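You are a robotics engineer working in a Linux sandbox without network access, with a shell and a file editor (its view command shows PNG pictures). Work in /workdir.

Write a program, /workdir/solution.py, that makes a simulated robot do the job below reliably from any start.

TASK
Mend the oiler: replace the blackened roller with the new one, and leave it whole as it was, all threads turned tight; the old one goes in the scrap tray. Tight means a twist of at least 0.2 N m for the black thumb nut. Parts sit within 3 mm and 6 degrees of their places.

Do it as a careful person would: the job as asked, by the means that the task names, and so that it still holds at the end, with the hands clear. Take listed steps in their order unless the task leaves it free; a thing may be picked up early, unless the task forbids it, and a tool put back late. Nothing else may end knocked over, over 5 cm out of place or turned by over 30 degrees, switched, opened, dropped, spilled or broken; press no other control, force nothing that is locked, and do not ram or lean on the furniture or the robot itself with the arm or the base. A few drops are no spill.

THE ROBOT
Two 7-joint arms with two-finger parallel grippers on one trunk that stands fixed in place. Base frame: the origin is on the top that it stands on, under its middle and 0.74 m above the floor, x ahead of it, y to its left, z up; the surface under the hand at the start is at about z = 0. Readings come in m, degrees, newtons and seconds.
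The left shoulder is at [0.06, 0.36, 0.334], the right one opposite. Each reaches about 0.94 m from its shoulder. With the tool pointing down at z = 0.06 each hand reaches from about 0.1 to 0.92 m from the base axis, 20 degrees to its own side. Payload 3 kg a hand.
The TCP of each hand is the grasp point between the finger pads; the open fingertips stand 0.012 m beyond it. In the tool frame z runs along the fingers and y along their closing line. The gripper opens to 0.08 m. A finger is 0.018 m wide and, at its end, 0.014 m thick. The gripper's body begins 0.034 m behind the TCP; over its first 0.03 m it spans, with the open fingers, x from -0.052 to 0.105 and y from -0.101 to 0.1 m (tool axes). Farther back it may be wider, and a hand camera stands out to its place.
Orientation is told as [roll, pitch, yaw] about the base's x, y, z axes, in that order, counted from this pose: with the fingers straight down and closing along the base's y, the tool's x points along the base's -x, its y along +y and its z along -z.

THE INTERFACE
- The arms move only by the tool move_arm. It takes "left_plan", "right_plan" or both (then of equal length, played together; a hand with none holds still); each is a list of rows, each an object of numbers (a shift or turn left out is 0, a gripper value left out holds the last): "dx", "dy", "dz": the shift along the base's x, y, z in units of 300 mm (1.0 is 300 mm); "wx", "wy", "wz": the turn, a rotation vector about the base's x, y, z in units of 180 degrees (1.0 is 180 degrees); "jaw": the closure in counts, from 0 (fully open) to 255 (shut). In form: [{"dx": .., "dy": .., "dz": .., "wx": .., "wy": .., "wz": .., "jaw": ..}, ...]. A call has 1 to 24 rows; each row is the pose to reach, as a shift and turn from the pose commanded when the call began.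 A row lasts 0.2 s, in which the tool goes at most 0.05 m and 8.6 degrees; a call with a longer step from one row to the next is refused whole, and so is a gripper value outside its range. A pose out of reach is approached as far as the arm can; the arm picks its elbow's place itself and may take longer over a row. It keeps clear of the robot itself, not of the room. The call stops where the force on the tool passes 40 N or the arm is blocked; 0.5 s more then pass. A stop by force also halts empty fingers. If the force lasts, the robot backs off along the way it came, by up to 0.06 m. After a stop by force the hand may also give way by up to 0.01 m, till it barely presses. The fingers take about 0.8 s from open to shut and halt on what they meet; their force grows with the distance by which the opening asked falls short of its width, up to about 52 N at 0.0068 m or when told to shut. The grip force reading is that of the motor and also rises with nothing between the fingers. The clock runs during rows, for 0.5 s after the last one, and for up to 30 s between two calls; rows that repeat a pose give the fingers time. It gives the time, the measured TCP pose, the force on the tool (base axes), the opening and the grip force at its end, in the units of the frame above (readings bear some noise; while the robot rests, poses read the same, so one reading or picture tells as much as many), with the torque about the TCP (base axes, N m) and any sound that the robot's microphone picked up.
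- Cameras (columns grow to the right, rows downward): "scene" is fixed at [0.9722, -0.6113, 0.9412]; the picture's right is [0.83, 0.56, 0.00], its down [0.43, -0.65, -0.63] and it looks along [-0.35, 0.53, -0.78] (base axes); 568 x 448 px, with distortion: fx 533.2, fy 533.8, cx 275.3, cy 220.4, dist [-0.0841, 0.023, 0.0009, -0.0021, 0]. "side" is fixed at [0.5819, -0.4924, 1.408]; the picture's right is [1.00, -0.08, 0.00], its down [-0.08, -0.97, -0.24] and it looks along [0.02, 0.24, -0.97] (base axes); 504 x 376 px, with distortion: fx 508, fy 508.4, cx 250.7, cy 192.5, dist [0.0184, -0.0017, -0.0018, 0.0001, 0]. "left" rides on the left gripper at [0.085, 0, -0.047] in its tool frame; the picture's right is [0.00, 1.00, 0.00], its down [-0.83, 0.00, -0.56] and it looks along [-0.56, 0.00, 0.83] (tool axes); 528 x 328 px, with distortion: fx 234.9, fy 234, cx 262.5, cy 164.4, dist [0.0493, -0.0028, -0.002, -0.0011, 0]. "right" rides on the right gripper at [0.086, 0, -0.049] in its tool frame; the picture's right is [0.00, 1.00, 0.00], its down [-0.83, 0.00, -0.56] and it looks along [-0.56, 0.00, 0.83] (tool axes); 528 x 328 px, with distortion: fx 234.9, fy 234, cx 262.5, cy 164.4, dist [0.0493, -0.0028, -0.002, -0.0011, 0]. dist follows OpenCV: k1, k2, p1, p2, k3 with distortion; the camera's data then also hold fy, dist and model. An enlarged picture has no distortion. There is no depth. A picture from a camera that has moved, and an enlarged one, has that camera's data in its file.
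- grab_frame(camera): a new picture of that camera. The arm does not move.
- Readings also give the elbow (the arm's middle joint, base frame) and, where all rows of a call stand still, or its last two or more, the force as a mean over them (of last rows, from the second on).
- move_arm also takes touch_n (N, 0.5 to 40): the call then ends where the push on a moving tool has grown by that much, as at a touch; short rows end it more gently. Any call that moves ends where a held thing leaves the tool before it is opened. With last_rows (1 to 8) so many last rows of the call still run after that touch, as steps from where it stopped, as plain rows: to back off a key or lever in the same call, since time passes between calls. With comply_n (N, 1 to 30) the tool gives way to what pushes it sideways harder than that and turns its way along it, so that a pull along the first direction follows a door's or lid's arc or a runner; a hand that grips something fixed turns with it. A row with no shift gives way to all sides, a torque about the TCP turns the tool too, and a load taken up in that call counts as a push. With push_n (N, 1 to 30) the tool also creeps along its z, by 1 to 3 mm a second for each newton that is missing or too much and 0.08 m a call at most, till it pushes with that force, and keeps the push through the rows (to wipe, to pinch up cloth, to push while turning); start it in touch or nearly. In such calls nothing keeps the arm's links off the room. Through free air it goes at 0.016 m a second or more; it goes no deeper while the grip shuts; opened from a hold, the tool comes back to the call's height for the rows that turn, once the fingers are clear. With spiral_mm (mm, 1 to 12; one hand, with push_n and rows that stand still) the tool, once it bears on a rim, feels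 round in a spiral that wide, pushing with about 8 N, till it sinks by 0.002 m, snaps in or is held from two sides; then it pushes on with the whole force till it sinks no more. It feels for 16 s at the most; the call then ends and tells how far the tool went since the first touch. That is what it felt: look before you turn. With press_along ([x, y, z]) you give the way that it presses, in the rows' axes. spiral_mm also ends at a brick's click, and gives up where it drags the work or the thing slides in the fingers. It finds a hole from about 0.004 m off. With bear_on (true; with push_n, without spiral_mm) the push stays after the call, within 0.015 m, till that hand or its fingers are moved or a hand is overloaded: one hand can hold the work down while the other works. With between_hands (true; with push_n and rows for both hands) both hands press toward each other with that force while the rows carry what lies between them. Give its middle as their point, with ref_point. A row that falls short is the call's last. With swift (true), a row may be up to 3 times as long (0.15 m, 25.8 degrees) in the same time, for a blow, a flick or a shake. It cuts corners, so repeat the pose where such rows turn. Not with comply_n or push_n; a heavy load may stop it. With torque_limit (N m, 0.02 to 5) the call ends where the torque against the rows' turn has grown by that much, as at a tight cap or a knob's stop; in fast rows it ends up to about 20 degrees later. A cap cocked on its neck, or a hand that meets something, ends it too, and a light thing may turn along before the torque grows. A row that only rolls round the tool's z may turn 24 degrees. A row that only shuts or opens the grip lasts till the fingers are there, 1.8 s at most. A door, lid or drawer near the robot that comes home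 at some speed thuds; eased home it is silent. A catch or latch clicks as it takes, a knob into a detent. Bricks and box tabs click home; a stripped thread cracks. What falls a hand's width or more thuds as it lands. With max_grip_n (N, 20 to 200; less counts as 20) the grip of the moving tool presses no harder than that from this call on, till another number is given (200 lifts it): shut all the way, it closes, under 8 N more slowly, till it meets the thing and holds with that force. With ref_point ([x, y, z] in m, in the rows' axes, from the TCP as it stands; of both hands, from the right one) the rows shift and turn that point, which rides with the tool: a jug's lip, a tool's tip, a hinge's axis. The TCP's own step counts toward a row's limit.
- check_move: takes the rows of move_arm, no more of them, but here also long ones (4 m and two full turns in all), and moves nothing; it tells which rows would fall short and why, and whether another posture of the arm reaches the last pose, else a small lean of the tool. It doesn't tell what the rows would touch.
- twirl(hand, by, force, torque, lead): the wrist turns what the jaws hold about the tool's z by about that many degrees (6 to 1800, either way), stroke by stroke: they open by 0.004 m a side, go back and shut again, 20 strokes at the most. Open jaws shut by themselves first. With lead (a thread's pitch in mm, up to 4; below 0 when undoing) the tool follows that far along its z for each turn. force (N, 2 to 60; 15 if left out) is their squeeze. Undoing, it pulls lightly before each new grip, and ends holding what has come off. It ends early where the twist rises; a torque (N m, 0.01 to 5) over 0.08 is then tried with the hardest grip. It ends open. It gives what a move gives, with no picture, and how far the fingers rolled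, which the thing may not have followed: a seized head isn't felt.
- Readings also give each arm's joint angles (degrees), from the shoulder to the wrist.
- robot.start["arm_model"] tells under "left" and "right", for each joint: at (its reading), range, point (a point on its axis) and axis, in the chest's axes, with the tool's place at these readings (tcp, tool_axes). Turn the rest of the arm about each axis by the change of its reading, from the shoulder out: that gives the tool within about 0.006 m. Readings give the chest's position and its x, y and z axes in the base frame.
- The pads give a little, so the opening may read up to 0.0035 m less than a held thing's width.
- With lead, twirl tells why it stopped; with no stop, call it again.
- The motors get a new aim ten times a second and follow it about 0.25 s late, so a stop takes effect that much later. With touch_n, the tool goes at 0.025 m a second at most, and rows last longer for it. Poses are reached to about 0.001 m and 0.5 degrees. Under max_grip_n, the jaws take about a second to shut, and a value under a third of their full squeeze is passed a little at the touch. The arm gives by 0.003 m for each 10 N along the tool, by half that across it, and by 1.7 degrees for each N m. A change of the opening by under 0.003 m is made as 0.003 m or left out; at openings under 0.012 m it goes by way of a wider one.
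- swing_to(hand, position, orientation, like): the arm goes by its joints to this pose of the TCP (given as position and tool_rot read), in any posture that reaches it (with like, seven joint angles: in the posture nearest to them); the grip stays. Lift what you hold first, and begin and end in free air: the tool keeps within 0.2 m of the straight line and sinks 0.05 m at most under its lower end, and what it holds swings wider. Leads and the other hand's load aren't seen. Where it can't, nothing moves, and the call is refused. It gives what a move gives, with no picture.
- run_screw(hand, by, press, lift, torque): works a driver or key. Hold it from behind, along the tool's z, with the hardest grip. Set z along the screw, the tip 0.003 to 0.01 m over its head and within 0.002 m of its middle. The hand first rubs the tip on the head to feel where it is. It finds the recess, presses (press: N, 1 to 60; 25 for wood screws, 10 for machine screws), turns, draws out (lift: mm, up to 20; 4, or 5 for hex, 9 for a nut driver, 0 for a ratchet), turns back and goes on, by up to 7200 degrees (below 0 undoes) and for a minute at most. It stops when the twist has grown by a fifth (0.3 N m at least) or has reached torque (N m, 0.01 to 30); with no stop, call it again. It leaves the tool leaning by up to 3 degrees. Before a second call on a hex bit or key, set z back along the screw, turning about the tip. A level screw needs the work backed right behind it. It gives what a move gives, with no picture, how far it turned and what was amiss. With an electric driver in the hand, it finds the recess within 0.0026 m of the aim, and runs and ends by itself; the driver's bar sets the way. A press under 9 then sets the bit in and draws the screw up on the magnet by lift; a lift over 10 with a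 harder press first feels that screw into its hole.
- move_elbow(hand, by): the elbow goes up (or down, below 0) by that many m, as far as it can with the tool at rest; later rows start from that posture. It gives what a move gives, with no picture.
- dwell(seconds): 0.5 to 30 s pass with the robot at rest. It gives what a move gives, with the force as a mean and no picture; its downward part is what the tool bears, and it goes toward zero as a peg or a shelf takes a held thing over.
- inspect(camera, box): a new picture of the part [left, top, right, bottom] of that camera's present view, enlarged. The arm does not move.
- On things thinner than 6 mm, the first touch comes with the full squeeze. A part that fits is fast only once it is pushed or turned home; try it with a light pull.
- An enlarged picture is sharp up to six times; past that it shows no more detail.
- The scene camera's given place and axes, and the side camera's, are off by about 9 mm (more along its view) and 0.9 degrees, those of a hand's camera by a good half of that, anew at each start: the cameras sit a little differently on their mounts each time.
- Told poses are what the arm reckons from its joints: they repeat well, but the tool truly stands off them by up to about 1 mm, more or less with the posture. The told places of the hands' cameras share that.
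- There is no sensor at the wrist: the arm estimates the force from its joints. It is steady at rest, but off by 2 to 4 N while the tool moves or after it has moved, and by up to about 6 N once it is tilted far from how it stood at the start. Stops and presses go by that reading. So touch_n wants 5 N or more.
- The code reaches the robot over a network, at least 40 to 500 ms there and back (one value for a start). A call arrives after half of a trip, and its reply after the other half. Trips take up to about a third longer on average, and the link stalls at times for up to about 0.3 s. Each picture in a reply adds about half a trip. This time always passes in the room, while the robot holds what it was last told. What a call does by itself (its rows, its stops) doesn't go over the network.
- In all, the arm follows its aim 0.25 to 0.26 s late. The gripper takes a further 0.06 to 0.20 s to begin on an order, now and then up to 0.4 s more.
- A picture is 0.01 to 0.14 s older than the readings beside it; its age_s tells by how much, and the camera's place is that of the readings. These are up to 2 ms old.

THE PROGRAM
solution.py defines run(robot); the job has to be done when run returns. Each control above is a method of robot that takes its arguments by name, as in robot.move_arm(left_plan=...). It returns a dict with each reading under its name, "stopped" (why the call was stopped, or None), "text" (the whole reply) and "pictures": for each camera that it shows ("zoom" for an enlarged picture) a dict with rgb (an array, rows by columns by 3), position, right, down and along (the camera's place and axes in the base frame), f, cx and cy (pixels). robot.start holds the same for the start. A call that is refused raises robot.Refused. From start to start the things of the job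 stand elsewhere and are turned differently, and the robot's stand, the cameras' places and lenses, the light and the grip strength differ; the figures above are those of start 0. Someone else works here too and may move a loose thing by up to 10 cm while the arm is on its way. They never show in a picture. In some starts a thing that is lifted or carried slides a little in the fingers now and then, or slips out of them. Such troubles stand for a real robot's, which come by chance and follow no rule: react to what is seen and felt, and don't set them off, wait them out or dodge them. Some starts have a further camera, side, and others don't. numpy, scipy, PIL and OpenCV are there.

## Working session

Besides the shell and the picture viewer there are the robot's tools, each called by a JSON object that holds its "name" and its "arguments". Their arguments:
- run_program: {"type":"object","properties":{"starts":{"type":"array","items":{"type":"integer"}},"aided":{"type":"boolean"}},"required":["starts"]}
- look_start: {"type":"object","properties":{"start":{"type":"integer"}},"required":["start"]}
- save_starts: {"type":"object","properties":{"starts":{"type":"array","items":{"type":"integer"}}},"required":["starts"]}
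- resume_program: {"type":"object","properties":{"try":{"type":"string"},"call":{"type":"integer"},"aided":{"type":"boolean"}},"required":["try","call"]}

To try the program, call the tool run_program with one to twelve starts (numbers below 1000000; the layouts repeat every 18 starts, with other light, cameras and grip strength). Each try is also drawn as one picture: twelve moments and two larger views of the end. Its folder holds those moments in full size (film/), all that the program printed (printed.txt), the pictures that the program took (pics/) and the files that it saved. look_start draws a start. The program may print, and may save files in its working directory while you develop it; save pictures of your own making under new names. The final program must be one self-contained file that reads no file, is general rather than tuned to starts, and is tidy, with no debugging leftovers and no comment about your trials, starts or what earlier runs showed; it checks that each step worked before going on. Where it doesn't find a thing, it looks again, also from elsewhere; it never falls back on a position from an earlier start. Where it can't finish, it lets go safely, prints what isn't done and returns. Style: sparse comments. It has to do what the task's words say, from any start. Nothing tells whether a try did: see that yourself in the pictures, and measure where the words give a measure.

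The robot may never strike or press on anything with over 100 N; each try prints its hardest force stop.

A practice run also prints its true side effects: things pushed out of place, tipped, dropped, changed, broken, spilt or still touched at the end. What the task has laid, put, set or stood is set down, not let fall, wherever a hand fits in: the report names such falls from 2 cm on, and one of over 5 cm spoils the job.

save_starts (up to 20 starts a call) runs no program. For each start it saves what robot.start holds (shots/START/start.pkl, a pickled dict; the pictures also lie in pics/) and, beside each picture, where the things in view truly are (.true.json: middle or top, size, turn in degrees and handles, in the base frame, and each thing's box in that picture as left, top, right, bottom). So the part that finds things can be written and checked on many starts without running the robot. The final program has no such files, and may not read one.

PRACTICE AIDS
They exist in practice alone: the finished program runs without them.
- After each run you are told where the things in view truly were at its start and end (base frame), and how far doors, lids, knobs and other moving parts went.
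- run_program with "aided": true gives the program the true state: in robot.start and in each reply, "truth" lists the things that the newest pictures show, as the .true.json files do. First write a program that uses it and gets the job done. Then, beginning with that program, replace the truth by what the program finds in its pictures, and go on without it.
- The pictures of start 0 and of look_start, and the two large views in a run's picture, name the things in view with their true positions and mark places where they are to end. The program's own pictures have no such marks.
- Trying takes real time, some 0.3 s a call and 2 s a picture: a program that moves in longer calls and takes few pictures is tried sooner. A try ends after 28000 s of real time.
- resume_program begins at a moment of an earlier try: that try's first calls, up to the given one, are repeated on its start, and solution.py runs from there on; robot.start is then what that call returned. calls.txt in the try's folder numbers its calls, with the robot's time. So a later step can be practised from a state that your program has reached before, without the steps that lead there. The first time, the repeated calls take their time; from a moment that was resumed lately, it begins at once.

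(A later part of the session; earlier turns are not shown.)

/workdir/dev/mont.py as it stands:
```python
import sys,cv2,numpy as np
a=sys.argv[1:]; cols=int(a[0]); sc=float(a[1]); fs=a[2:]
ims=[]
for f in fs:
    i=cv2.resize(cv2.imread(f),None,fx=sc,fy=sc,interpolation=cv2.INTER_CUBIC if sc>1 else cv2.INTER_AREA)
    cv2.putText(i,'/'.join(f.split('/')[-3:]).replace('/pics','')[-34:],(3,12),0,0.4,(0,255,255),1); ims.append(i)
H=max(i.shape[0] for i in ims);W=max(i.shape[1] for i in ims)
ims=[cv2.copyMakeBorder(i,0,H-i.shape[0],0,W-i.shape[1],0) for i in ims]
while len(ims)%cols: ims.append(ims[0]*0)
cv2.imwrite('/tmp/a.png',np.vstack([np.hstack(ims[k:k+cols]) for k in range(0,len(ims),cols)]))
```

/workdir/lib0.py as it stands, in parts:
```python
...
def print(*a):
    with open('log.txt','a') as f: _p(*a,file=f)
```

View /tmp/a.png

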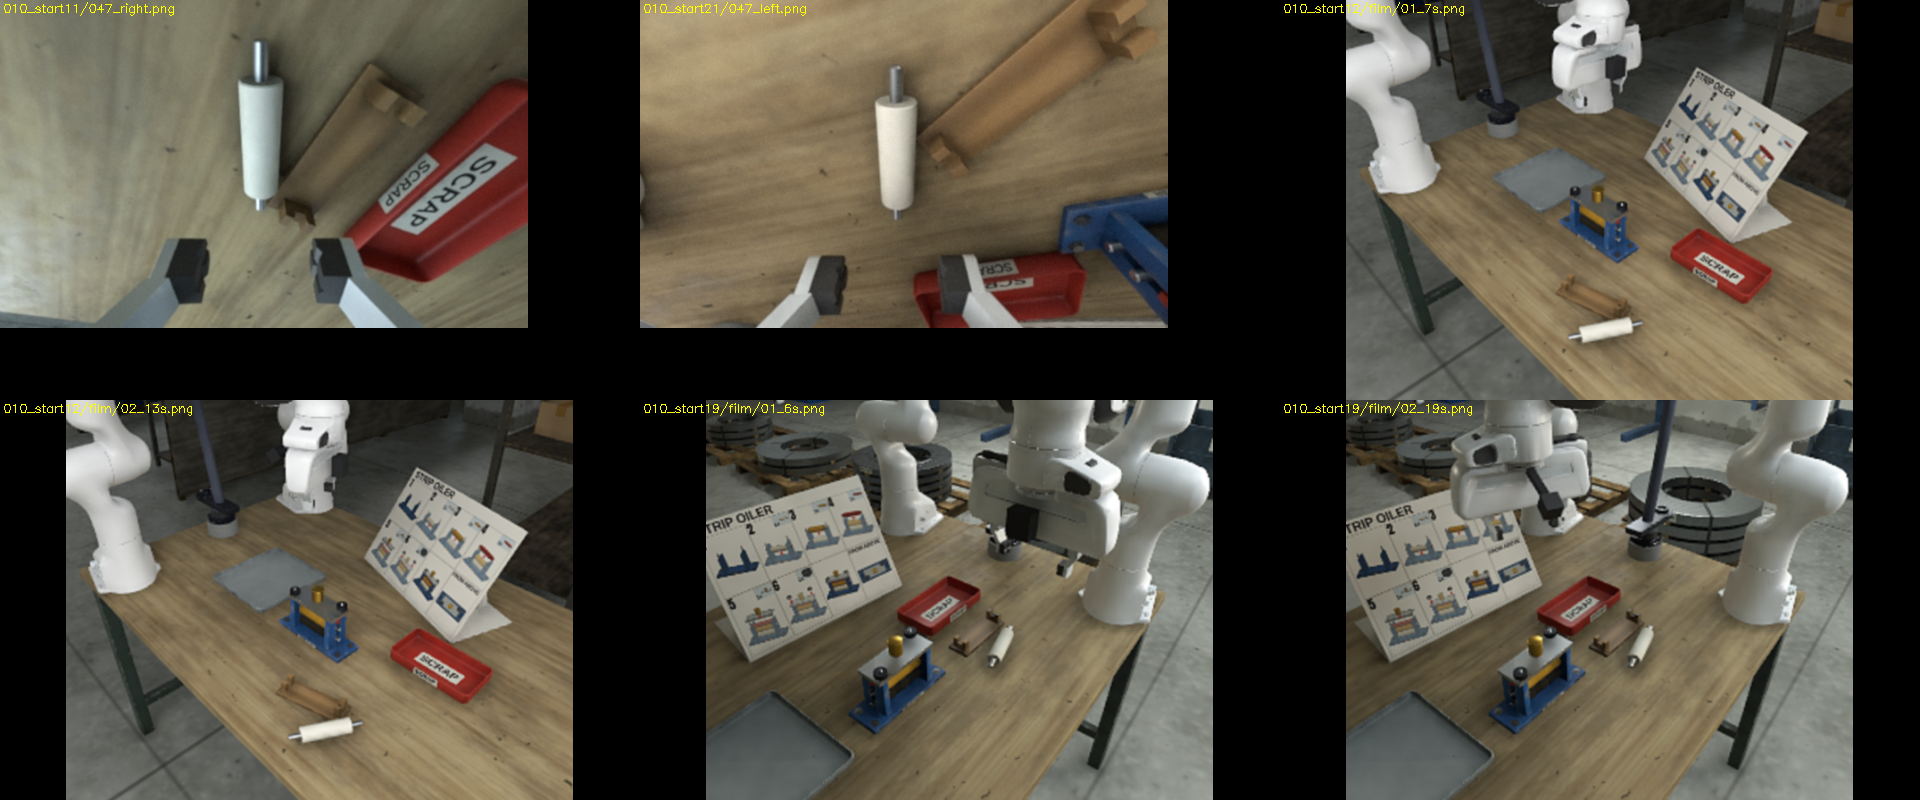

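```bash
cd /workdir; ls; cat lib0.py; ls dev runs; cat dev/collect_body.py
```

```text
dev
lib0.py
pics
runs
shots
solution.py
start0
import numpy as np, cv2, pickle
from scipy.spatial.transform import Rotation as Rot
R0 = np.diag([-1.0, 1.0, -1.0])
def rot_of(rpy): return Rot.from_euler('xyz', rpy, degrees=True).as_matrix() @ R0
def rpy_of(R): return Rot.from_matrix(R @ R0.T).as_euler('xyz', degrees=True)
class Arm:
    def __init__(s, robot, hand):
        s.robot, s.hand = robot, hand
        s.last = robot.start
        s.sync()
    def sync(s):
        s.p = np.array(s.last[s.hand+'_position'], float); s.R = rot_of(s.last[s.hand+'_tool_rot'])
    @property
    def pos(s): return np.array(s.last[s.hand+'_position'], float)
    def goto(s, p=None, R=None, step=0.04, ang=8.0, jaw=None, hold=0, **kw):
        p = s.p if p is None else np.array(p, float); R = s.R if R is None else R
        rv = Rot.from_matrix(R @ s.R.T).as_rotvec()
        n = max(1, int(np.ceil(max(np.linalg.norm(p-s.p)/step, np.degrees(np.linalg.norm(rv))/ang))))
        d = (p-s.p)/n; w = rv/n
        while n > 0:
            k = min(n, 24-hold); n -= k
            rows = []
            for i in list(range(1, k+1)) + ([k]*hold if n == 0 else []):
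                r = dict(zip(('dx','dy','dz','wx','wy','wz'), map(float, list(d*i/0.3)+list(w*i/np.pi))))
                if jaw is not None: r['jaw'] = jaw
                rows.append(r)
            s.last = s.robot.move_arm(**{s.hand+'_plan': rows}, **kw)
            if s.last['stopped']:
                s.sync(); return s.last
            s.p = s.p + d*k; s.R = Rot.from_rotvec(w*k).as_matrix() @ s.R
        return s.last
def jaw(w): return int(round(np.clip(255*(1-w/0.08),0,255)))
def show(tag, r, h='right'):
    t = r['text'].split('\n')
    extra = [l for l in t if not l.startswith(('left_','right_','chest','clock','right joints','left joints'))]
    print(tag, r.get('clock'), r.get(h+'_position'), r.get(h+'_tool_rot'), 'F', r.get(h+'_ft_force'), 'T', r.get(h+'_ft_torque'), 'op', r.get(h+'_opening'), r.get(h+'_finger_force'), 'stop', (r['stopped'] or '')[:75], [e[:80] for e in extra if not e.startswith('stopped')])
def truth(robot, names, cam='right'):
    r = robot.grab_frame(camera=cam)
    for t in r['truth']:
        if any(n in t['name'] for n in names): print('   TRUE', t['name'], t.get('centre'), t['yaw'], t.get('tilt'), t.get('foot_top_z'))
    return r
def down(yaw): return rot_of([0,0,yaw])
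def roll(a, deg, dz=0, pre=None, post=None, **kw):
    n = int(np.ceil(abs(deg)/23.9))
    rows = [] if pre is None else [{'jaw':pre}]
    rows += [{'wz':deg*i/n/180,'dz':dz*i/n/0.3} for i in range(1,n+1)]
    if post is not None: rows += [dict(rows[-1]), dict(rows[-1], jaw=post)]
    a.last = a.robot.move_arm(**{a.hand+'_plan':rows}, **kw)
    if a.last['stopped']: a.sync()
    else:
        a.p = a.p+[0,0,dz]; a.R = Rot.from_euler('z',deg,degrees=True).as_matrix()@a.R
    return a.last
def yaw_now(a): return (rpy_of(a.R)[2]+110)%360-110
def turn_to(a, yaw):
    d = yaw-yaw_now(a)
    if abs(d)>0.5: roll(a, d)
    a.goto(R=down(yaw))
def tz(robot, box=None, cam='right'):
    robot.inspect(camera=cam, box=box or [132,82,396,246])
def undo(robot, a, N):
    a.goto([*N,0.17], jaw=jaw(0.036)); turn_to(a,-85)
    a.goto([*N,0.1145], step=0.02)
    for k in range(10):
        roll(a, 305, dz=0.00085, pre=jaw(0.016))
        if k>=6:
            p=a.p.copy(); z=a.pos[2]
            a.goto(p+[0,0,0.003], hold=1)
            if a.pos[2]-z>0.0012: break
            a.goto(p)
        roll(a, -305, pre=jaw(0.033))
    a.goto([*a.p[:2],0.17], step=0.02)
def put(a, xy, z, yaw, w, h=0.19):
    turn_to(a,yaw)
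    a.goto([*xy,h]); a.goto([*xy,z+0.008])
    a.goto([*xy,z-0.006], step=0.003, touch_n=6)
    a.goto(jaw=jaw(w)); a.goto([*xy,h])
def find(robot, name, near, cam='right'):
    r = robot.grab_frame(camera=cam)
    t = min((t for t in r['truth'] if name in t['name'] and 'centre' in t), key=lambda t: np.hypot(*(np.array(t['centre'][:2])-near)))
    print('   FOUND', t['name'], t['centre'], t['yaw'], t['tilt'])
    return np.array(t['centre']), t['yaw']
def proj(pic, P):
    d = np.array(P)-pic['position']; z = d@pic['along']
    return np.array([pic['cx']+pic['f']*(d@pic['right'])/z, pic['cy']+pic['f']*(d@pic['down'])/z])
_p=print
def print(*a):
    with open('log.txt','a') as f: _p(*a,file=f)
dev:
collect_body.py
lib0.py
mont.py
v.py

runs:
002_start0
003_start0
004_start0
005_start0
006_start0
007_start0
008_start0
009_start0
009_start1
009_start2
009_start3
009_start4
009_start5
009_start6
009_start7
009_start8
010_start10
010_start11
010_start12
010_start13
010_start14
010_start15
010_start16
010_start17
010_start19
010_start21
010_start9
def run(robot):
    T = {t['name']:t for t in robot.start['truth']}
    O = np.array(T['oiler bridge']['centre'][:2]); oy = T['oiler bridge']['yaw']
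    h = 'right' if O[1]<0 else 'left'; sg = -1 if h=='right' else 1
    S = np.array([0.06,0.36*sg])
    idle = Arm(robot, 'left' if h=='right' else 'right')
    idle.goto([*idle.p[:2],0.42]); idle.goto([0.4,-0.45*sg,0.45])
    a = Arm(robot, h); a.yaw=0
    rec=[]
    def az(p): return np.degrees(np.arctan2(p[1]-S[1],p[0]-S[0]))
    def turn(y):
        if abs(y-a.yaw)>0.5: roll(a,y-a.yaw)
        a.yaw=y; a.goto(R=down(y),hold=1)
    def pick(y,p,per=180):
        return min((y+per*k for k in range(-4,5)), key=lambda v:abs(v-az(p)+45*sg))
    def shot(tag, P=None, zoom=2):
        r = robot.grab_frame(camera=h); pic=r['pictures'][h]
        rec.append(dict(tag=tag,pic=pic,truth=r.get('truth'),read={k:v for k,v in a.last.items() if k.startswith(h)},hand=h))
        if P is not None:
            u,v=proj(pic,P); w,hh=264/zoom,164/zoom
            u=np.clip(u,w,528-w); v=np.clip(v,hh,328-hh)
            q = robot.inspect(camera=h, box=[int(u-w),int(v-hh),int(u+w),int(v+hh)])
            rec.append(dict(rec[-1],tag=tag+'z',pic=q['pictures']['zoom']))
        T.update({t['name']:t for t in r['truth'] if 'centre' in t or t['name'] not in T})
        print(tag, a.last['clock'], a.last[h+'_joint angles'], a.last[h+'_opening'], [(t['name'],t['centre'],t['yaw'],t['tilt']) for t in r['truth'] if t['name'] in('new roller','scrap tray') and 'centre' in t])
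    a.goto([*a.p[:2],0.36]); a.goto([*O,0.36])
    for k in range(4):
        turn(az(O)+sg*(90-90*k)); shot(f'high{k}',[*O,0.06],2.6)
    a.goto([*O,0.21])
    for k in (3,2,1,0):
        turn(az(O)+sg*(90-90*k)); shot(f'low{k}')
    try:
        c=np.array(T['new roller']['centre'][:2]); y=pick(T['new roller']['yaw'],c)
        turn(y); a.goto([*c,0.19],hold=1); shot('roller',[*c,0.015])
        c=np.array(T['new roller']['centre'][:2]); y=pick(T['new roller']['yaw'],c); turn(y)
        d=np.array([np.cos(np.radians(y)),np.sin(np.radians(y))]); n=np.array([-d[1],d[0]])
        Ro=Rot.from_euler('z',oy,degrees=True).as_matrix()[:2,:2]
        def clear(off):
            P=np.array([c+d*(off+i)+n*j for i,js in ((-0.03,.1),(0.03,.1),(0.052,.016),(-0.11,.014),(-0.07,.014)) for j in np.linspace(-js,js,21)])
            q=np.abs((P-O)@Ro)-[0.07,0.03]
            return np.linalg.norm(np.maximum(q,0),axis=1).min()
        off=max(np.arange(-0.04,0.041,0.004),key=lambda o:min(clear(o),0.012)-0.01*abs(o+0.008))
        print('off',off,clear(off))
        if clear(off)>0.005:
            G=c+d*off
            a.goto([*G,0.13],jaw=jaw(0.042),hold=1); shot('roller2')
            a.goto([*G,0.04],touch_n=None) if False else a.goto([*G,0.06])
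            show('down',a.goto([*G,0.018],step=0.005,touch_n=6),h)
            show('grip',a.goto(jaw=255),h)
            a.goto([*G,0.19],hold=1); shot('held')
            a.goto([*(O+Ro@[0,-0.03]),0.19],hold=1); shot('held2')
            a.goto([*G,0.19],hold=1); shot('held3')
            if a.last[h+'_opening']>0.02:
                a.goto([*G,0.03]); a.goto([*G,0.012],step=0.005,touch_n=6)
            a.goto(jaw=jaw(0.042)); a.goto([*G,0.19],hold=1); shot('after')
        t=T['scrap tray']; c=np.array(t.get('centre',t.get('top'))[:2])
        r=np.linalg.norm(c-S); G=S+(c-S)*min(1,0.72/r)
        turn(pick(az(G),G,360)); a.goto([*G,0.22],jaw=0,hold=1); shot('tray')
    finally:
        pickle.dump(rec,open('rec.pkl','wb'))
```

```bash
cd /workdir; cat shots/0/*true.json | head -c 5000; ls shots/0 shots/0/pics; grep -n held runs/010_start11/log.txt | cut -c1-600
```

```text
shots/0:
pics
start.pkl

shots/0/pics:
000_left.json
000_left.png
000_left.true.json
000_right.json
000_right.png
000_right.true.json
000_scene.json
000_scene.png
000_scene.true.json
000_side.json
000_side.png
000_side.true.json
14:held 46.2 [13.2, 32.8, -1.7, 97.8, 1.4, 49.4, -13.0] 0.0 [('new roller', [0.725, -0.219, 0.015], 24.0, 5), ('scrap tray', [0.715, -0.03, 0.015], 0.0, 0)]
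15:held2 48.8 [21.4, -6.1, 4.0, 149.6, 1.0, 36.4, 0.7] 0.0 [('new roller', [0.725, -0.219, 0.015], 24.0, 5), ('scrap tray', [0.715, -0.03, 0.015], 0.0, 0)]
16:held3 51.4 [12.5, 30.4, -0.9, 97.0, 0.8, 52.7, -12.7] 0.0 [('new roller', [0.725, -0.219, 0.015], 24.0, 5), ('scrap tray', [0.715, -0.03, 0.015], 0.0, 0)]cat: 'shots/0/*true.json': No such file or directory
```

```bash
cd /workdir; cut -c1-400 runs/010_start11/log.txt | tail -12; cat runs/010_start11/calls.txt | tail -50 | cut -c1-250; python -c "
import json
for t in json.load(open('shots/0/pics/000_scene.true.json')): print(t)"
```

```text
low1 28.6 [24.8, -6.4, 4.2, 146.2, 0.8, 40.2, -0.7] 0.08 [('new roller', [0.727, -0.219, 0.015], 24.0, 0), ('scrap tray', [0.715, -0.03, 0.015], 0.0, 0)]
low0 31.4 [18.5, -6.4, 10.6, 146.2, 1.6, 40.1, 88.6] 0.08 [('new roller', [0.727, -0.219, 0.015], 24.0, 0), ('scrap tray', [0.715, -0.03, 0.015], 0.0, 0)]
roller 36.8 [12.4, 31.8, -0.6, 94.8, 0.6, 53.6, -12.4] 0.08 [('new roller', [0.727, -0.219, 0.015], 24.0, 0), ('scrap tray', [0.715, -0.03, 0.015], 0.0, 0)]
off -0.008000000000000028 0.1225442655445767
roller2 39.7 [13.7, 35.8, -2.2, 98.0, 2.0, 46.4, -13.4] 0.042 [('new roller', [0.727, -0.219, 0.015], 24.0, 0), ('scrap tray', [0.715, -0.03, 0.015], 0.0, 0)]
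down 43.6 [0.7197, -0.2224, 0.0172] [0.2, 0.1, 24.0] F [-0.8, 0.3, 0.6] T [-0.04, -0.05, 0.14] op 0.042 0.0 stop  []
grip 44.7 [0.7197, -0.2224, 0.0173] [0.2, 0.0, 24.0] F [0.3, 0.4, 0.5] T [-0.03, 0.09, 0.17] op 0.029 42.0 stop  []
held 46.2 [13.2, 32.8, -1.7, 97.8, 1.4, 49.4, -13.0] 0.0 [('new roller', [0.725, -0.219, 0.015], 24.0, 5), ('scrap tray', [0.715, -0.03, 0.015], 0.0, 0)]
held2 48.8 [21.4, -6.1, 4.0, 149.6, 1.0, 36.4, 0.7] 0.0 [('new roller', [0.725, -0.219, 0.015], 24.0, 5), ('scrap tray', [0.715, -0.03, 0.015], 0.0, 0)]
held3 51.4 [12.5, 30.4, -0.9, 97.0, 0.8, 52.7, -12.7] 0.0 [('new roller', [0.725, -0.219, 0.015], 24.0, 5), ('scrap tray', [0.715, -0.03, 0.015], 0.0, 0)]
after 54.1 [12.5, 30.3, -0.9, 97.2, 0.8, 52.6, -12.7] 0.0418 [('new roller', [0.725, -0.219, 0.015], 24.0, 5), ('scrap tray', [0.715, -0.03, 0.015], 0.0, 0)]
tray 58.3 [24.5, 36.7, 2.9, 81.8, -1.9, 61.6, 1.2] 0.08 [('new roller', [0.725, -0.219, 0.015], 24.0, 5), ('scrap tray', [0.715, -0.03, 0.015], 0.0, 0)]
7 10.6 s grab_frame
8 10.9 s inspect
9 12.5 s move_arm
10 13.6 s move_arm
11 13.7 s grab_frame
12 14.0 s inspect
13 15.6 s move_arm
14 16.7 s move_arm
15 16.9 s grab_frame
16 17.1 s inspect
17 18.7 s move_arm
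18 19.8 s move_arm
19 20.0 s grab_frame
20 20.3 s inspect
21 21.9 s move_arm
22 22.9 s move_arm
23 23.1 s grab_frame
24 24.7 s move_arm
25 25.8 s move_arm
26 25.9 s grab_frame
27 27.5 s move_arm
28 28.6 s move_arm
29 28.8 s grab_frame
30 30.3 s move_arm
31 31.4 s move_arm
32 31.6 s grab_frame
33 33.1 s move_arm
34 34.3 s move_arm
35 36.8 s move_arm
36 37.0 s grab_frame
37 37.2 s inspect
38 38.4 s move_arm
39 39.7 s move_arm
40 39.9 s grab_frame
41 41.1 s move_arm
42 43.6 s move_arm
43 44.7 s move_arm
44 46.2 s move_arm
45 46.4 s grab_frame
46 48.8 s move_arm
47 49.0 s grab_frame
48 51.4 s move_arm
49 51.6 s grab_frame
50 53.0 s move_arm
51 54.1 s move_arm
52 54.3 s grab_frame
53 55.3 s move_arm
54 56.4 s move_arm
55 58.3 s move_arm
56 58.5 s grab_frame
time_s
things
```

View /workdir/start0/pics/000_scene.png

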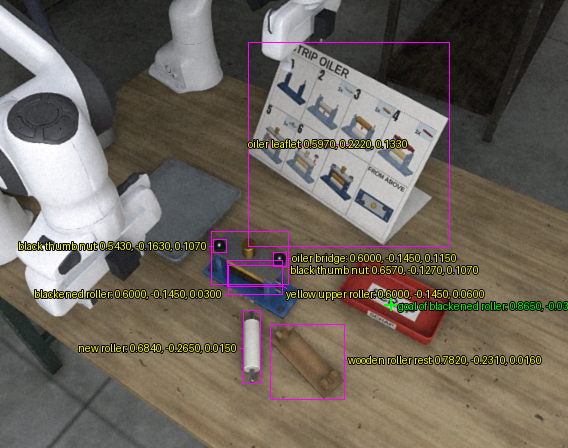

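```bash
cd /workdir; ls runs/010_start11 runs/010_start11/film; cat runs/010_start11/printed.txt | cut -c1-600; python - <<'E'
import json,pickle
d=json.load(open('shots/0/pics/000_scene.true.json'))
for t in d['things']: print(t)
for s in (11,12,19):
    rec=pickle.load(open(f'runs/010_start{s}/rec.pkl','rb'))
    for r in rec:
        if r['tag'] in('roller2','held','held2','held3','after','tray'): print(s,r['tag'],r['read'][r['hand']+'_position'],r['read'][r['hand']+'_ft_force'],[(t['centre'],t['yaw'],t['tilt']) for t in r['truth'] if t['name']=='new roller' and 'centre' in t])
E
```

```text
runs/010_start11:
calls.txt
film
film.png
log.txt
pics
printed.txt
rec.pkl
solution.py

runs/010_start11/film:
00_0s.png
01_6s.png
02_11s.png
03_17s.png
04_22s.png
05_28s.png
06_33s.png
07_38s.png
08_44s.png
09_49s.png
10_54s.png
11_59s.png
{'name': 'new roller', 'centre': [0.684, -0.265, 0.015], 'size': [0.144, 0.03, 0.03], 'yaw': -55.0, 'tilt': 0, 'foot_top_z': [0.0, 0.03], 'box': [243, 310, 260, 383]}
{'name': 'yellow upper roller', 'centre': [0.6, -0.145, 0.06], 'size': [0.144, 0.03, 0.03], 'yaw': 0.0, 'tilt': 0, 'foot_top_z': [0.045, 0.075], 'box': [227, 260, 282, 286]}
{'name': 'oiler bridge', 'centre': [0.6, -0.145, 0.115], 'size': [0.14, 0.056, 0.046], 'yaw': 0.0, 'tilt': 0, 'foot_top_z': [0.092, 0.138], 'box': [211, 231, 288, 284]}
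{'name': 'black thumb nut', 'centre': [0.543, -0.163, 0.107], 'size': [0.025, 0.025, 0.014], 'yaw': 0.0, 'tilt': 0, 'foot_top_z': [0.1, 0.114], 'box': [213, 239, 226, 252]}
{'name': 'black thumb nut', 'centre': [0.657, -0.127, 0.107], 'size': [0.025, 0.025, 0.014], 'yaw': 0.0, 'tilt': 0, 'foot_top_z': [0.1, 0.114], 'box': [273, 252, 286, 266]}
{'name': 'blackened roller', 'centre': [0.6, -0.145, 0.03], 'size': [0.144, 0.03, 0.03], 'yaw': 0.0, 'tilt': 0, 'foot_top_z': [0.015, 0.045], 'box': [228, 265, 282, 294]}
{'name': 'scrap tray', 'top': [0.865, -0.03, 0.004], 'size': [0.184, 0.094], 'yaw': 0.0}
{'name': 'oiler leaflet', 'centre': [0.597, 0.222, 0.133], 'size': [0.42, 0.193, 0.265], 'yaw': -11.0, 'tilt': 0, 'foot_top_z': [0.0, 0.265], 'box': [248, 42, 449, 246]}
{'name': 'wooden roller rest', 'centre': [0.782, -0.231, 0.016], 'size': [0.15, 0.05, 0.032], 'yaw': -16.0, 'tilt': 0, 'foot_top_z': [0.0, 0.032], 'box': [270, 324, 344, 399]}
11 roller2 [0.7198, -0.2221, 0.1293] [-0.1, 0.6, 0.6] [([0.727, -0.219, 0.015], 24.0, 0)]
11 held [0.7194, -0.2224, 0.1601] [2.5, -0.5, 0.4] [([0.725, -0.219, 0.015], 24.0, 5)]
11 held2 [0.4491, -0.1752, 0.1901] [1.1, 0.4, 0.5] [([0.725, -0.219, 0.015], 24.0, 5)]
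11 held3 [0.7194, -0.2229, 0.1899] [-0.9, -0.1, -0.8] [([0.725, -0.219, 0.015], 24.0, 5)]
11 after [0.7191, -0.2228, 0.1901] [-0.8, -0.2, -0.8] [([0.725, -0.219, 0.015], 24.0, 5)]
11 tray [0.7025, -0.0358, 0.2203] [1.3, -0.5, 0.2] [([0.725, -0.219, 0.015], 24.0, 5)]
12 roller2 [0.8144, -0.341, 0.1301] [1.5, 1.3, 0.6] [([0.818, -0.334, 0.015], -119.0, 0)]
12 held [0.8138, -0.3406, 0.1896] [0.9, 0.4, -2.2] [([0.818, -0.335, 0.187], -119.0, 0)]
12 held2 [0.6, -0.1752, 0.19] [1.3, -2.0, -2.2] [([0.603, -0.169, 0.187], -119.0, 0)]
12 held3 [0.814, -0.3411, 0.1894] [0.3, 0.7, 0.2] [([0.817, -0.335, 0.187], -119.0, 0)]
12 after [0.8141, -0.3408, 0.1901] [-0.2, -0.1, 0.7] [([0.817, -0.335, 0.015], -119.0, 0)]
12 tray [0.7262, -0.0865, 0.2204] [1.9, -0.2, -0.8] [([0.817, -0.335, 0.015], -119.0, 0)]
19 roller2 [0.3627, 0.2266, 0.1299] [0.0, 1.3, -1.4] [([0.371, 0.229, 0.015], -165.0, 0)]
19 held [0.3626, 0.2273, 0.1903] [-1.3, 0.7, -2.8] [([0.371, 0.229, 0.188], -165.0, 0)]
19 held2 [0.5997, 0.1751, 0.1894] [0.1, 1.5, -2.5] [([0.608, 0.177, 0.187], -165.0, 0)]
19 held3 [0.3625, 0.2274, 0.1899] [1.1, 0.7, -1.2] [([0.371, 0.229, 0.187], -165.0, 0)]
19 after [0.3628, 0.2271, 0.1898] [1.4, 1.6, -1.6] [([0.371, 0.229, 0.015], -165.0, 0)]
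19 tray [0.3343, 0.0294, 0.2194] [-0.5, 2.1, -1.6] [([0.371, 0.229, 0.015], -165.0, 0)]
```

```bash
cd /workdir; df -h . | tail -1; cat > dev/data.py <<'E'
import pickle, glob, numpy as np, cv2
def rec(s):
    return pickle.load(open(glob.glob(f'/workdir/runs/0[01][09]_start{s}/rec.pkl')[0],'rb'))
def start(s): return pickle.load(open(f'/workdir/shots/{s}/start.pkl','rb'))
def mont(ims, cols, scale=1, out='/tmp/a.png'):
    ims=[np.dstack([i]*3) if i.ndim==2 else i for i in ims]
    ims=[cv2.resize(np.clip(i,0,255).astype(np.uint8),None,fx=scale,fy=scale,interpolation=cv2.INTER_AREA if scale<1 else cv2.INTER_LINEAR) for i in ims]
    h=max(i.shape[0] for i in ims); w=max(i.shape[1] for i in ims); rows=-(-len(ims)//cols)
    M=np.zeros((rows*h,cols*w,3),np.uint8)
    for k,i in enumerate(ims): M[k//cols*h:k//cols*h+i.shape[0],k%cols*w:k%cols*w+i.shape[1]]=i
    cv2.imwrite(out,M[...,::-1])
ALL=list(range(18))+[19,21]
E
python - <<'E'
import sys; sys.path.insert(0,'dev')
from data import *
r={x['tag']:x for x in rec(7)}
print(list(r)); print({k:v for k,v in r['high0']['pic'].items() if k!='rgb'}); print(r['high0']['read'])
mont([r[t]['pic']['rgb'] for t in ['high0','high1','high2','high3','low0','low1','low2','low3','high1z']],3)
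E
```

```text
/dev/vda        252G  1.9G   80G   3% /
['high0', 'high0z', 'high1', 'high1z', 'high2', 'high2z', 'high3', 'high3z', 'low3', 'low2', 'low1', 'low0', 'roller', 'rollerz', 'tray']
{'position': array([ 0.5688, -0.0656,  0.4092]), 'right': array([ 9.272e-01,  3.746e-01, -7.000e-04]), 'down': array([ 0.3096, -0.7655,  0.5641]), 'along': array([ 0.2107, -0.5232, -0.8257]), 'f': 234.9, 'cx': 262.5, 'cy': 164.4, 'fy': 234.0, 'dist': array([ 0.0493, -0.0028, -0.002 , -0.0011,  0.    ]), 'model': 'radial', 'age_s': 0.035}
{'right_position': [0.6004, -0.1451, 0.36], 'right_tool_rot': [-0.1, -0.2, -68.0], 'right_ft_force': [-0.4, 1.4, -1.3], 'right_ft_torque': [-0.13, -0.2, 0.13], 'right_opening': 0.0802, 'right_finger_force': 0.0, 'right_joint angles': [11.8, 4.8, 10.2, 108.4, -1.1, 67.0, 90.5], 'right_elbow': [0.162, -0.3242, 0.6421], "right joints allow a turn about the tool's z of": [20.0, -300.0]}
```

View /tmp/a.png

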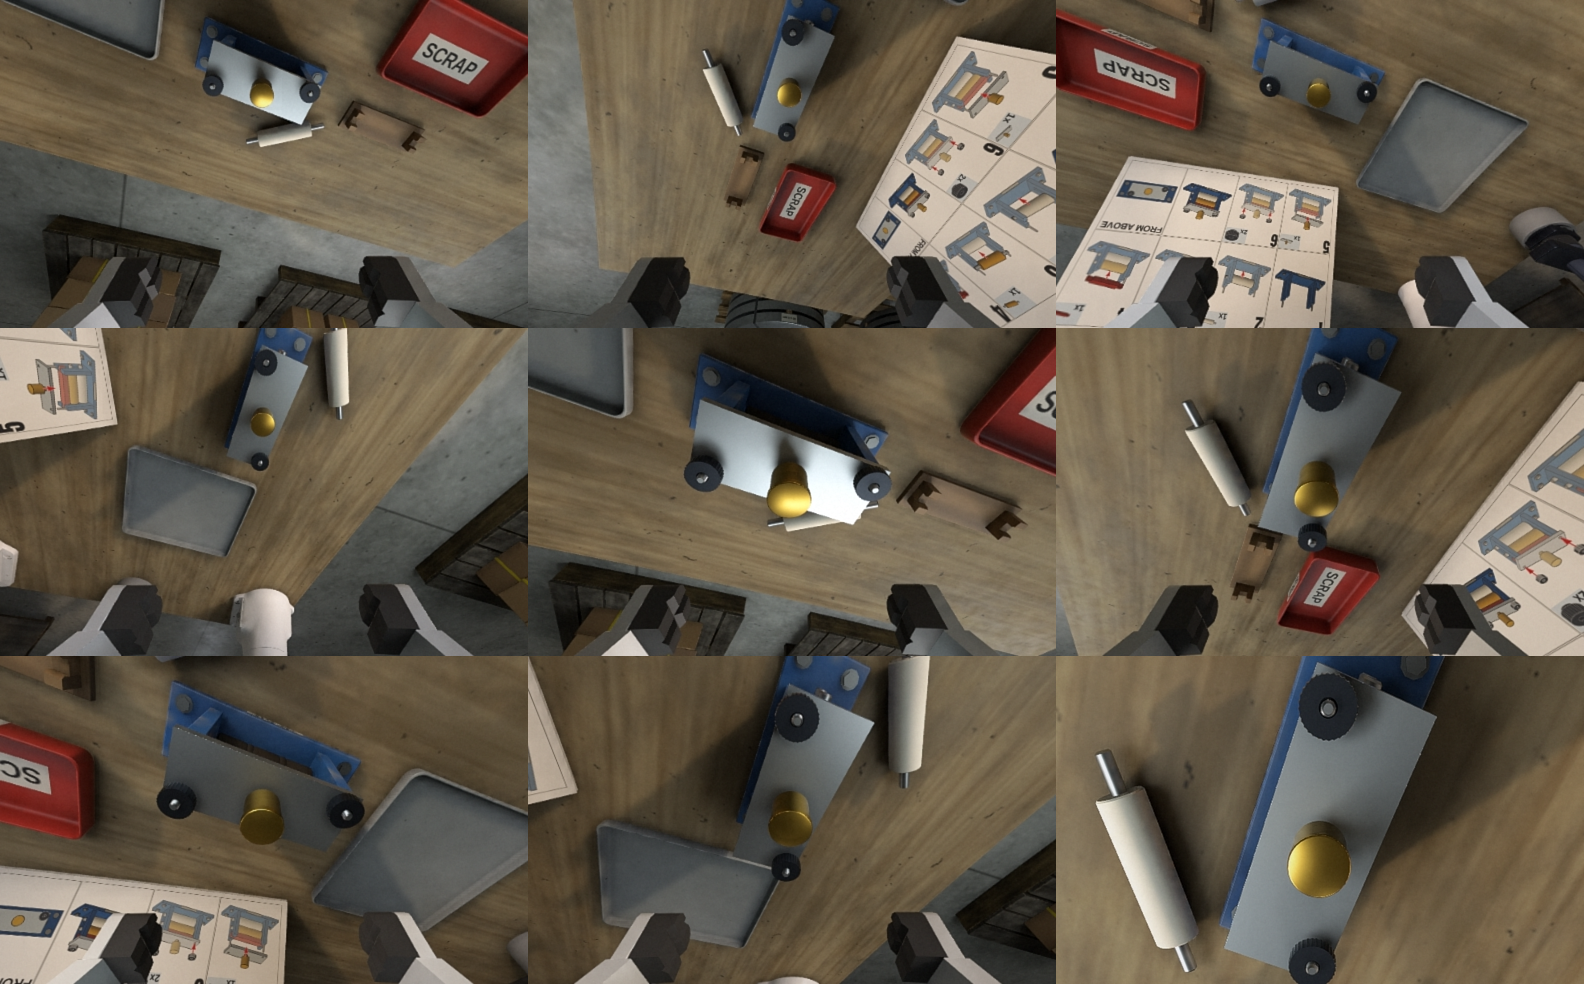

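```bash
cd /workdir; python - <<'E'
import sys; sys.path.insert(0,'dev')
from data import *
from scipy.spatial.transform import Rotation as Rot
def proj(pic,P):
    d=np.atleast_2d(P)-pic['position']; z=d@pic['along']; x=d@pic['right']/z; y=d@pic['down']/z
    k1,k2,p1,p2,_=pic.get('dist',[0]*5); r=x*x+y*y; g=1+k1*r+k2*r*r
    return np.c_[pic['cx']+pic['f']*(x*g+2*p1*x*y+p2*(r+2*x*x)),pic['cy']+pic.get('fy',pic['f'])*(y*g+p1*(r+2*y*y)+2*p2*x*y)]
sizes=set(); out={}
for s in ALL:
    R=rec(s); T={}
    for r in R:
        for t in r['truth']:
            if 'centre' in t: T.setdefault(t['name'],t); sizes.add((t['name'],tuple(t['size'])))
    O=np.array(T['oiler bridge']['centre']); Ro=Rot.from_euler('z',T['oiler bridge']['yaw'],degrees=True).as_matrix()
    nuts=sorted({tuple(np.round((np.array(t['centre'])-O)@Ro,3)[:2]+0) for r in R for t in r['truth'] if 'nut' in t['name'] and 'centre' in t})
    hi=[r for r in R if r['tag'] in('high0','high1','high2','high3')]
    g=np.stack(np.meshgrid(np.linspace(-.2,.2,40),np.linspace(-.2,.2,40),[0]),-1).reshape(-1,3)+[*O[:2],0]
    def samp(P):
        o=[]
        for r in hi:
            uv=proj(r['pic'],P).round().astype(int); ok=(uv[:,0]>=0)&(uv[:,0]<528)&(uv[:,1]>=0)&(uv[:,1]<250)
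            o.append(r['pic']['rgb'][uv[ok,1],uv[ok,0]])
        o=np.log(np.concatenate(o)+4.); return np.c_[o[:,0]-o[:,1],o[:,2]-o[:,1],o[:,1]]
    w=np.median(samp(g),0)
    print(s,[tuple(map(float,n)) for n in nuts],'wood',w.round(2),'cams',list(start(s%18)['pictures']))
    def loc(n,pts):
        t=T[n]; return np.array(pts)@Rot.from_euler('z',t['yaw'],degrees=True).as_matrix().T+[*t['centre'][:2],0]
    for n,P in dict(white=loc('new roller',[[x,0,.027] for x in(-.02,0,.02)]),cup=[[*O[:2],.136]],nut=loc('oiler bridge',[[.057+.008,.018,.114],[-.057-.008,-.018,.114],[.057,.01,.114],[-.057,-.01,.114]]),
        steel=loc('oiler bridge',[[.03,-.01,.1],[-.03,.01,.1]]),red=loc('scrap tray',[[.07,0,.004],[-.07,0,.004]]),rest=loc('wooden roller rest',[[x,0,.008] for x in(-.02,0,.02)])).items():
        q=samp(np.array(P))
        if len(q): out.setdefault(n,[]).append(np.median(q,0)-w)
for n,v in out.items(): print(n,np.min(v,0).round(2),np.median(v,0).round(2),np.max(v,0).round(2))
print(sorted(sizes))
E
```

```text
0 [(-0.057, -0.018), (0.057, 0.018)] wood [ 0.16 -0.24  4.52] cams ['scene', 'right', 'left', 'side']
1 [(-0.057, -0.018), (0.057, 0.018)] wood [ 0.09 -0.24  4.62] cams ['scene', 'right', 'left', 'side']
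2 [(-0.057, -0.018), (0.057, 0.018)] wood [ 0.12 -0.28  4.66] cams ['scene', 'right', 'left', 'side']
3 [(-0.057, -0.018), (0.057, 0.018)] wood [ 0.18 -0.26  4.38] cams ['scene', 'right', 'left', 'side']
4 [(-0.057, -0.018), (0.057, 0.018)] wood [ 0.14 -0.3   4.51] cams ['scene', 'right', 'left', 'side']
5 [(-0.057, -0.018), (0.057, 0.018)] wood [ 0.11 -0.31  4.73] cams ['scene', 'right', 'left', 'side']
6 [(-0.057, -0.018), (0.057, 0.018)] wood [ 0.1  -0.22  4.65] cams ['scene', 'right', 'left', 'side']
7 [(-0.057, -0.018), (0.057, 0.018)] wood [ 0.13 -0.27  4.49] cams ['scene', 'right', 'left', 'side']
8 [(-0.057, -0.018), (0.057, 0.018)] wood [ 0.12 -0.28  4.41] cams ['scene', 'right', 'left', 'side']
9 [(-0.057, -0.018), (0.057, 0.018)] wood [ 0.16 -0.32  4.74] cams ['scene', 'right', 'left', 'side']
10 [(-0.057, -0.018), (0.057, 0.018)] wood [ 0.11 -0.25  4.61] cams ['scene', 'right', 'left', 'side']
11 [(-0.057, -0.018), (0.057, 0.018)] wood [ 0.02 -0.19  4.63] cams ['scene', 'right', 'left', 'side']
12 [(-0.057, -0.018), (0.057, 0.018)] wood [ 0.11 -0.24  4.5 ] cams ['scene', 'right', 'left', 'side']
13 [(-0.057, -0.018), (0.057, 0.018)] wood [ 0.16 -0.3   4.68] cams ['scene', 'right', 'left', 'side']
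14 [(-0.057, -0.018), (0.057, 0.018)] wood [ 0.11 -0.22  4.53] cams ['scene', 'right', 'left', 'side']
15 [(-0.057, -0.018), (0.057, 0.018)] wood [ 0.16 -0.26  4.45] cams ['scene', 'right', 'left', 'side']
16 [(-0.057, -0.018), (0.057, 0.018)] wood [ 0.14 -0.32  4.54] cams ['scene', 'right', 'left', 'side']
17 [(-0.057, -0.018), (0.057, 0.018)] wood [ 0.13 -0.26  4.55] cams ['scene', 'right', 'left', 'side']
19 [(-0.057, -0.018), (0.057, 0.018)] wood [ 0.04 -0.24  4.5 ] cams ['scene', 'right', 'left', 'side']
21 [(-0.057, -0.018), (0.057, 0.018)] wood [ 0.13 -0.26  4.6 ] cams ['scene', 'right', 'left', 'side']
white [-0.13  0.08  0.14] [-0.11  0.18  0.65] [-0.04  0.2   0.78]
cup [ 0.08 -0.75 -0.35] [ 0.11 -0.69 -0.14] [ 0.13 -0.5   0.01]
nut [-0.21  0.28 -1.02] [-0.17  0.32 -0.59] [-0.14  0.39 -0.24]
steel [-0.18  0.23  0.11] [-0.15  0.25  0.21] [-0.13  0.29  0.28]
red [ 0.76  0.1  -0.8 ] [ 0.85  0.13 -0.69] [ 0.89  0.21 -0.62]
rest [ 0.01 -0.05  0.08] [ 0.06 -0.01  0.16] [0.08 0.08 0.34]
[('black thumb nut', (0.025, 0.025, 0.014)), ('blackened roller', (0.144, 0.03, 0.03)), ('grey parts tray', (0.22, 0.24, 0.016)), ('new roller', (0.144, 0.03, 0.03)), ('oiler bridge', (0.14, 0.056, 0.046)), ('oiler leaflet', (0.42, 0.193, 0.265)), ('red wick bar', (0.132, 0.024, 0.015)), ('scrap tray', (0.2, 0.11, 0.03)), ('wooden roller rest', (0.15, 0.05, 0.032)), ('yellow upper roller', (0.144, 0.03, 0.03))]
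```

```bash
cd /workdir; ls runs/007_start0/pics | grep png | tr '\n' ' '; cd runs/007_start0/pics; python /workdir/dev/mont.py 3 1 096*.png 117*.png 132*.png $(ls 1[678]*zoom*.png | head -6)
```

```text
000_left.png 000_right.png 000_scene.png 000_side.png 139_right.png 143_right.png 147_right.png 153_right.png 155_right.png 158_right.png 160_right.png 164_right.png 168_right.png 172_right.png 174_right.png 178_right.png 180_right.png 183_right.png 187_right.png 192_right.png 194_right.png 197_right.png 199_right.png 203_right.png 208_right.png 212_right.png 214_right.png 217_right.png 219_right.png 224_right.png 228_right.png 233_right.png 236_right.png 238_right.png ls: cannot access '1[678]*zoom*.png': No such file or directory
[ WARN:0@0.009] global loadsave.cpp:275 findDecoder imread_('096*.png'): can't open/read file: check file path/integrity
Traceback (most recent call last):
  File "/workdir/dev/mont.py", line 5, in <module>
    i=cv2.resize(cv2.imread(f),None,fx=sc,fy=sc,interpolation=cv2.INTER_CUBIC if sc>1 else cv2.INTER_AREA)
cv2.error: OpenCV(4.12.0) /io/opencv/modules/imgproc/src/resize.cpp:4208: error: (-215:Assertion failed) !ssize.empty() in function 'resize'
```

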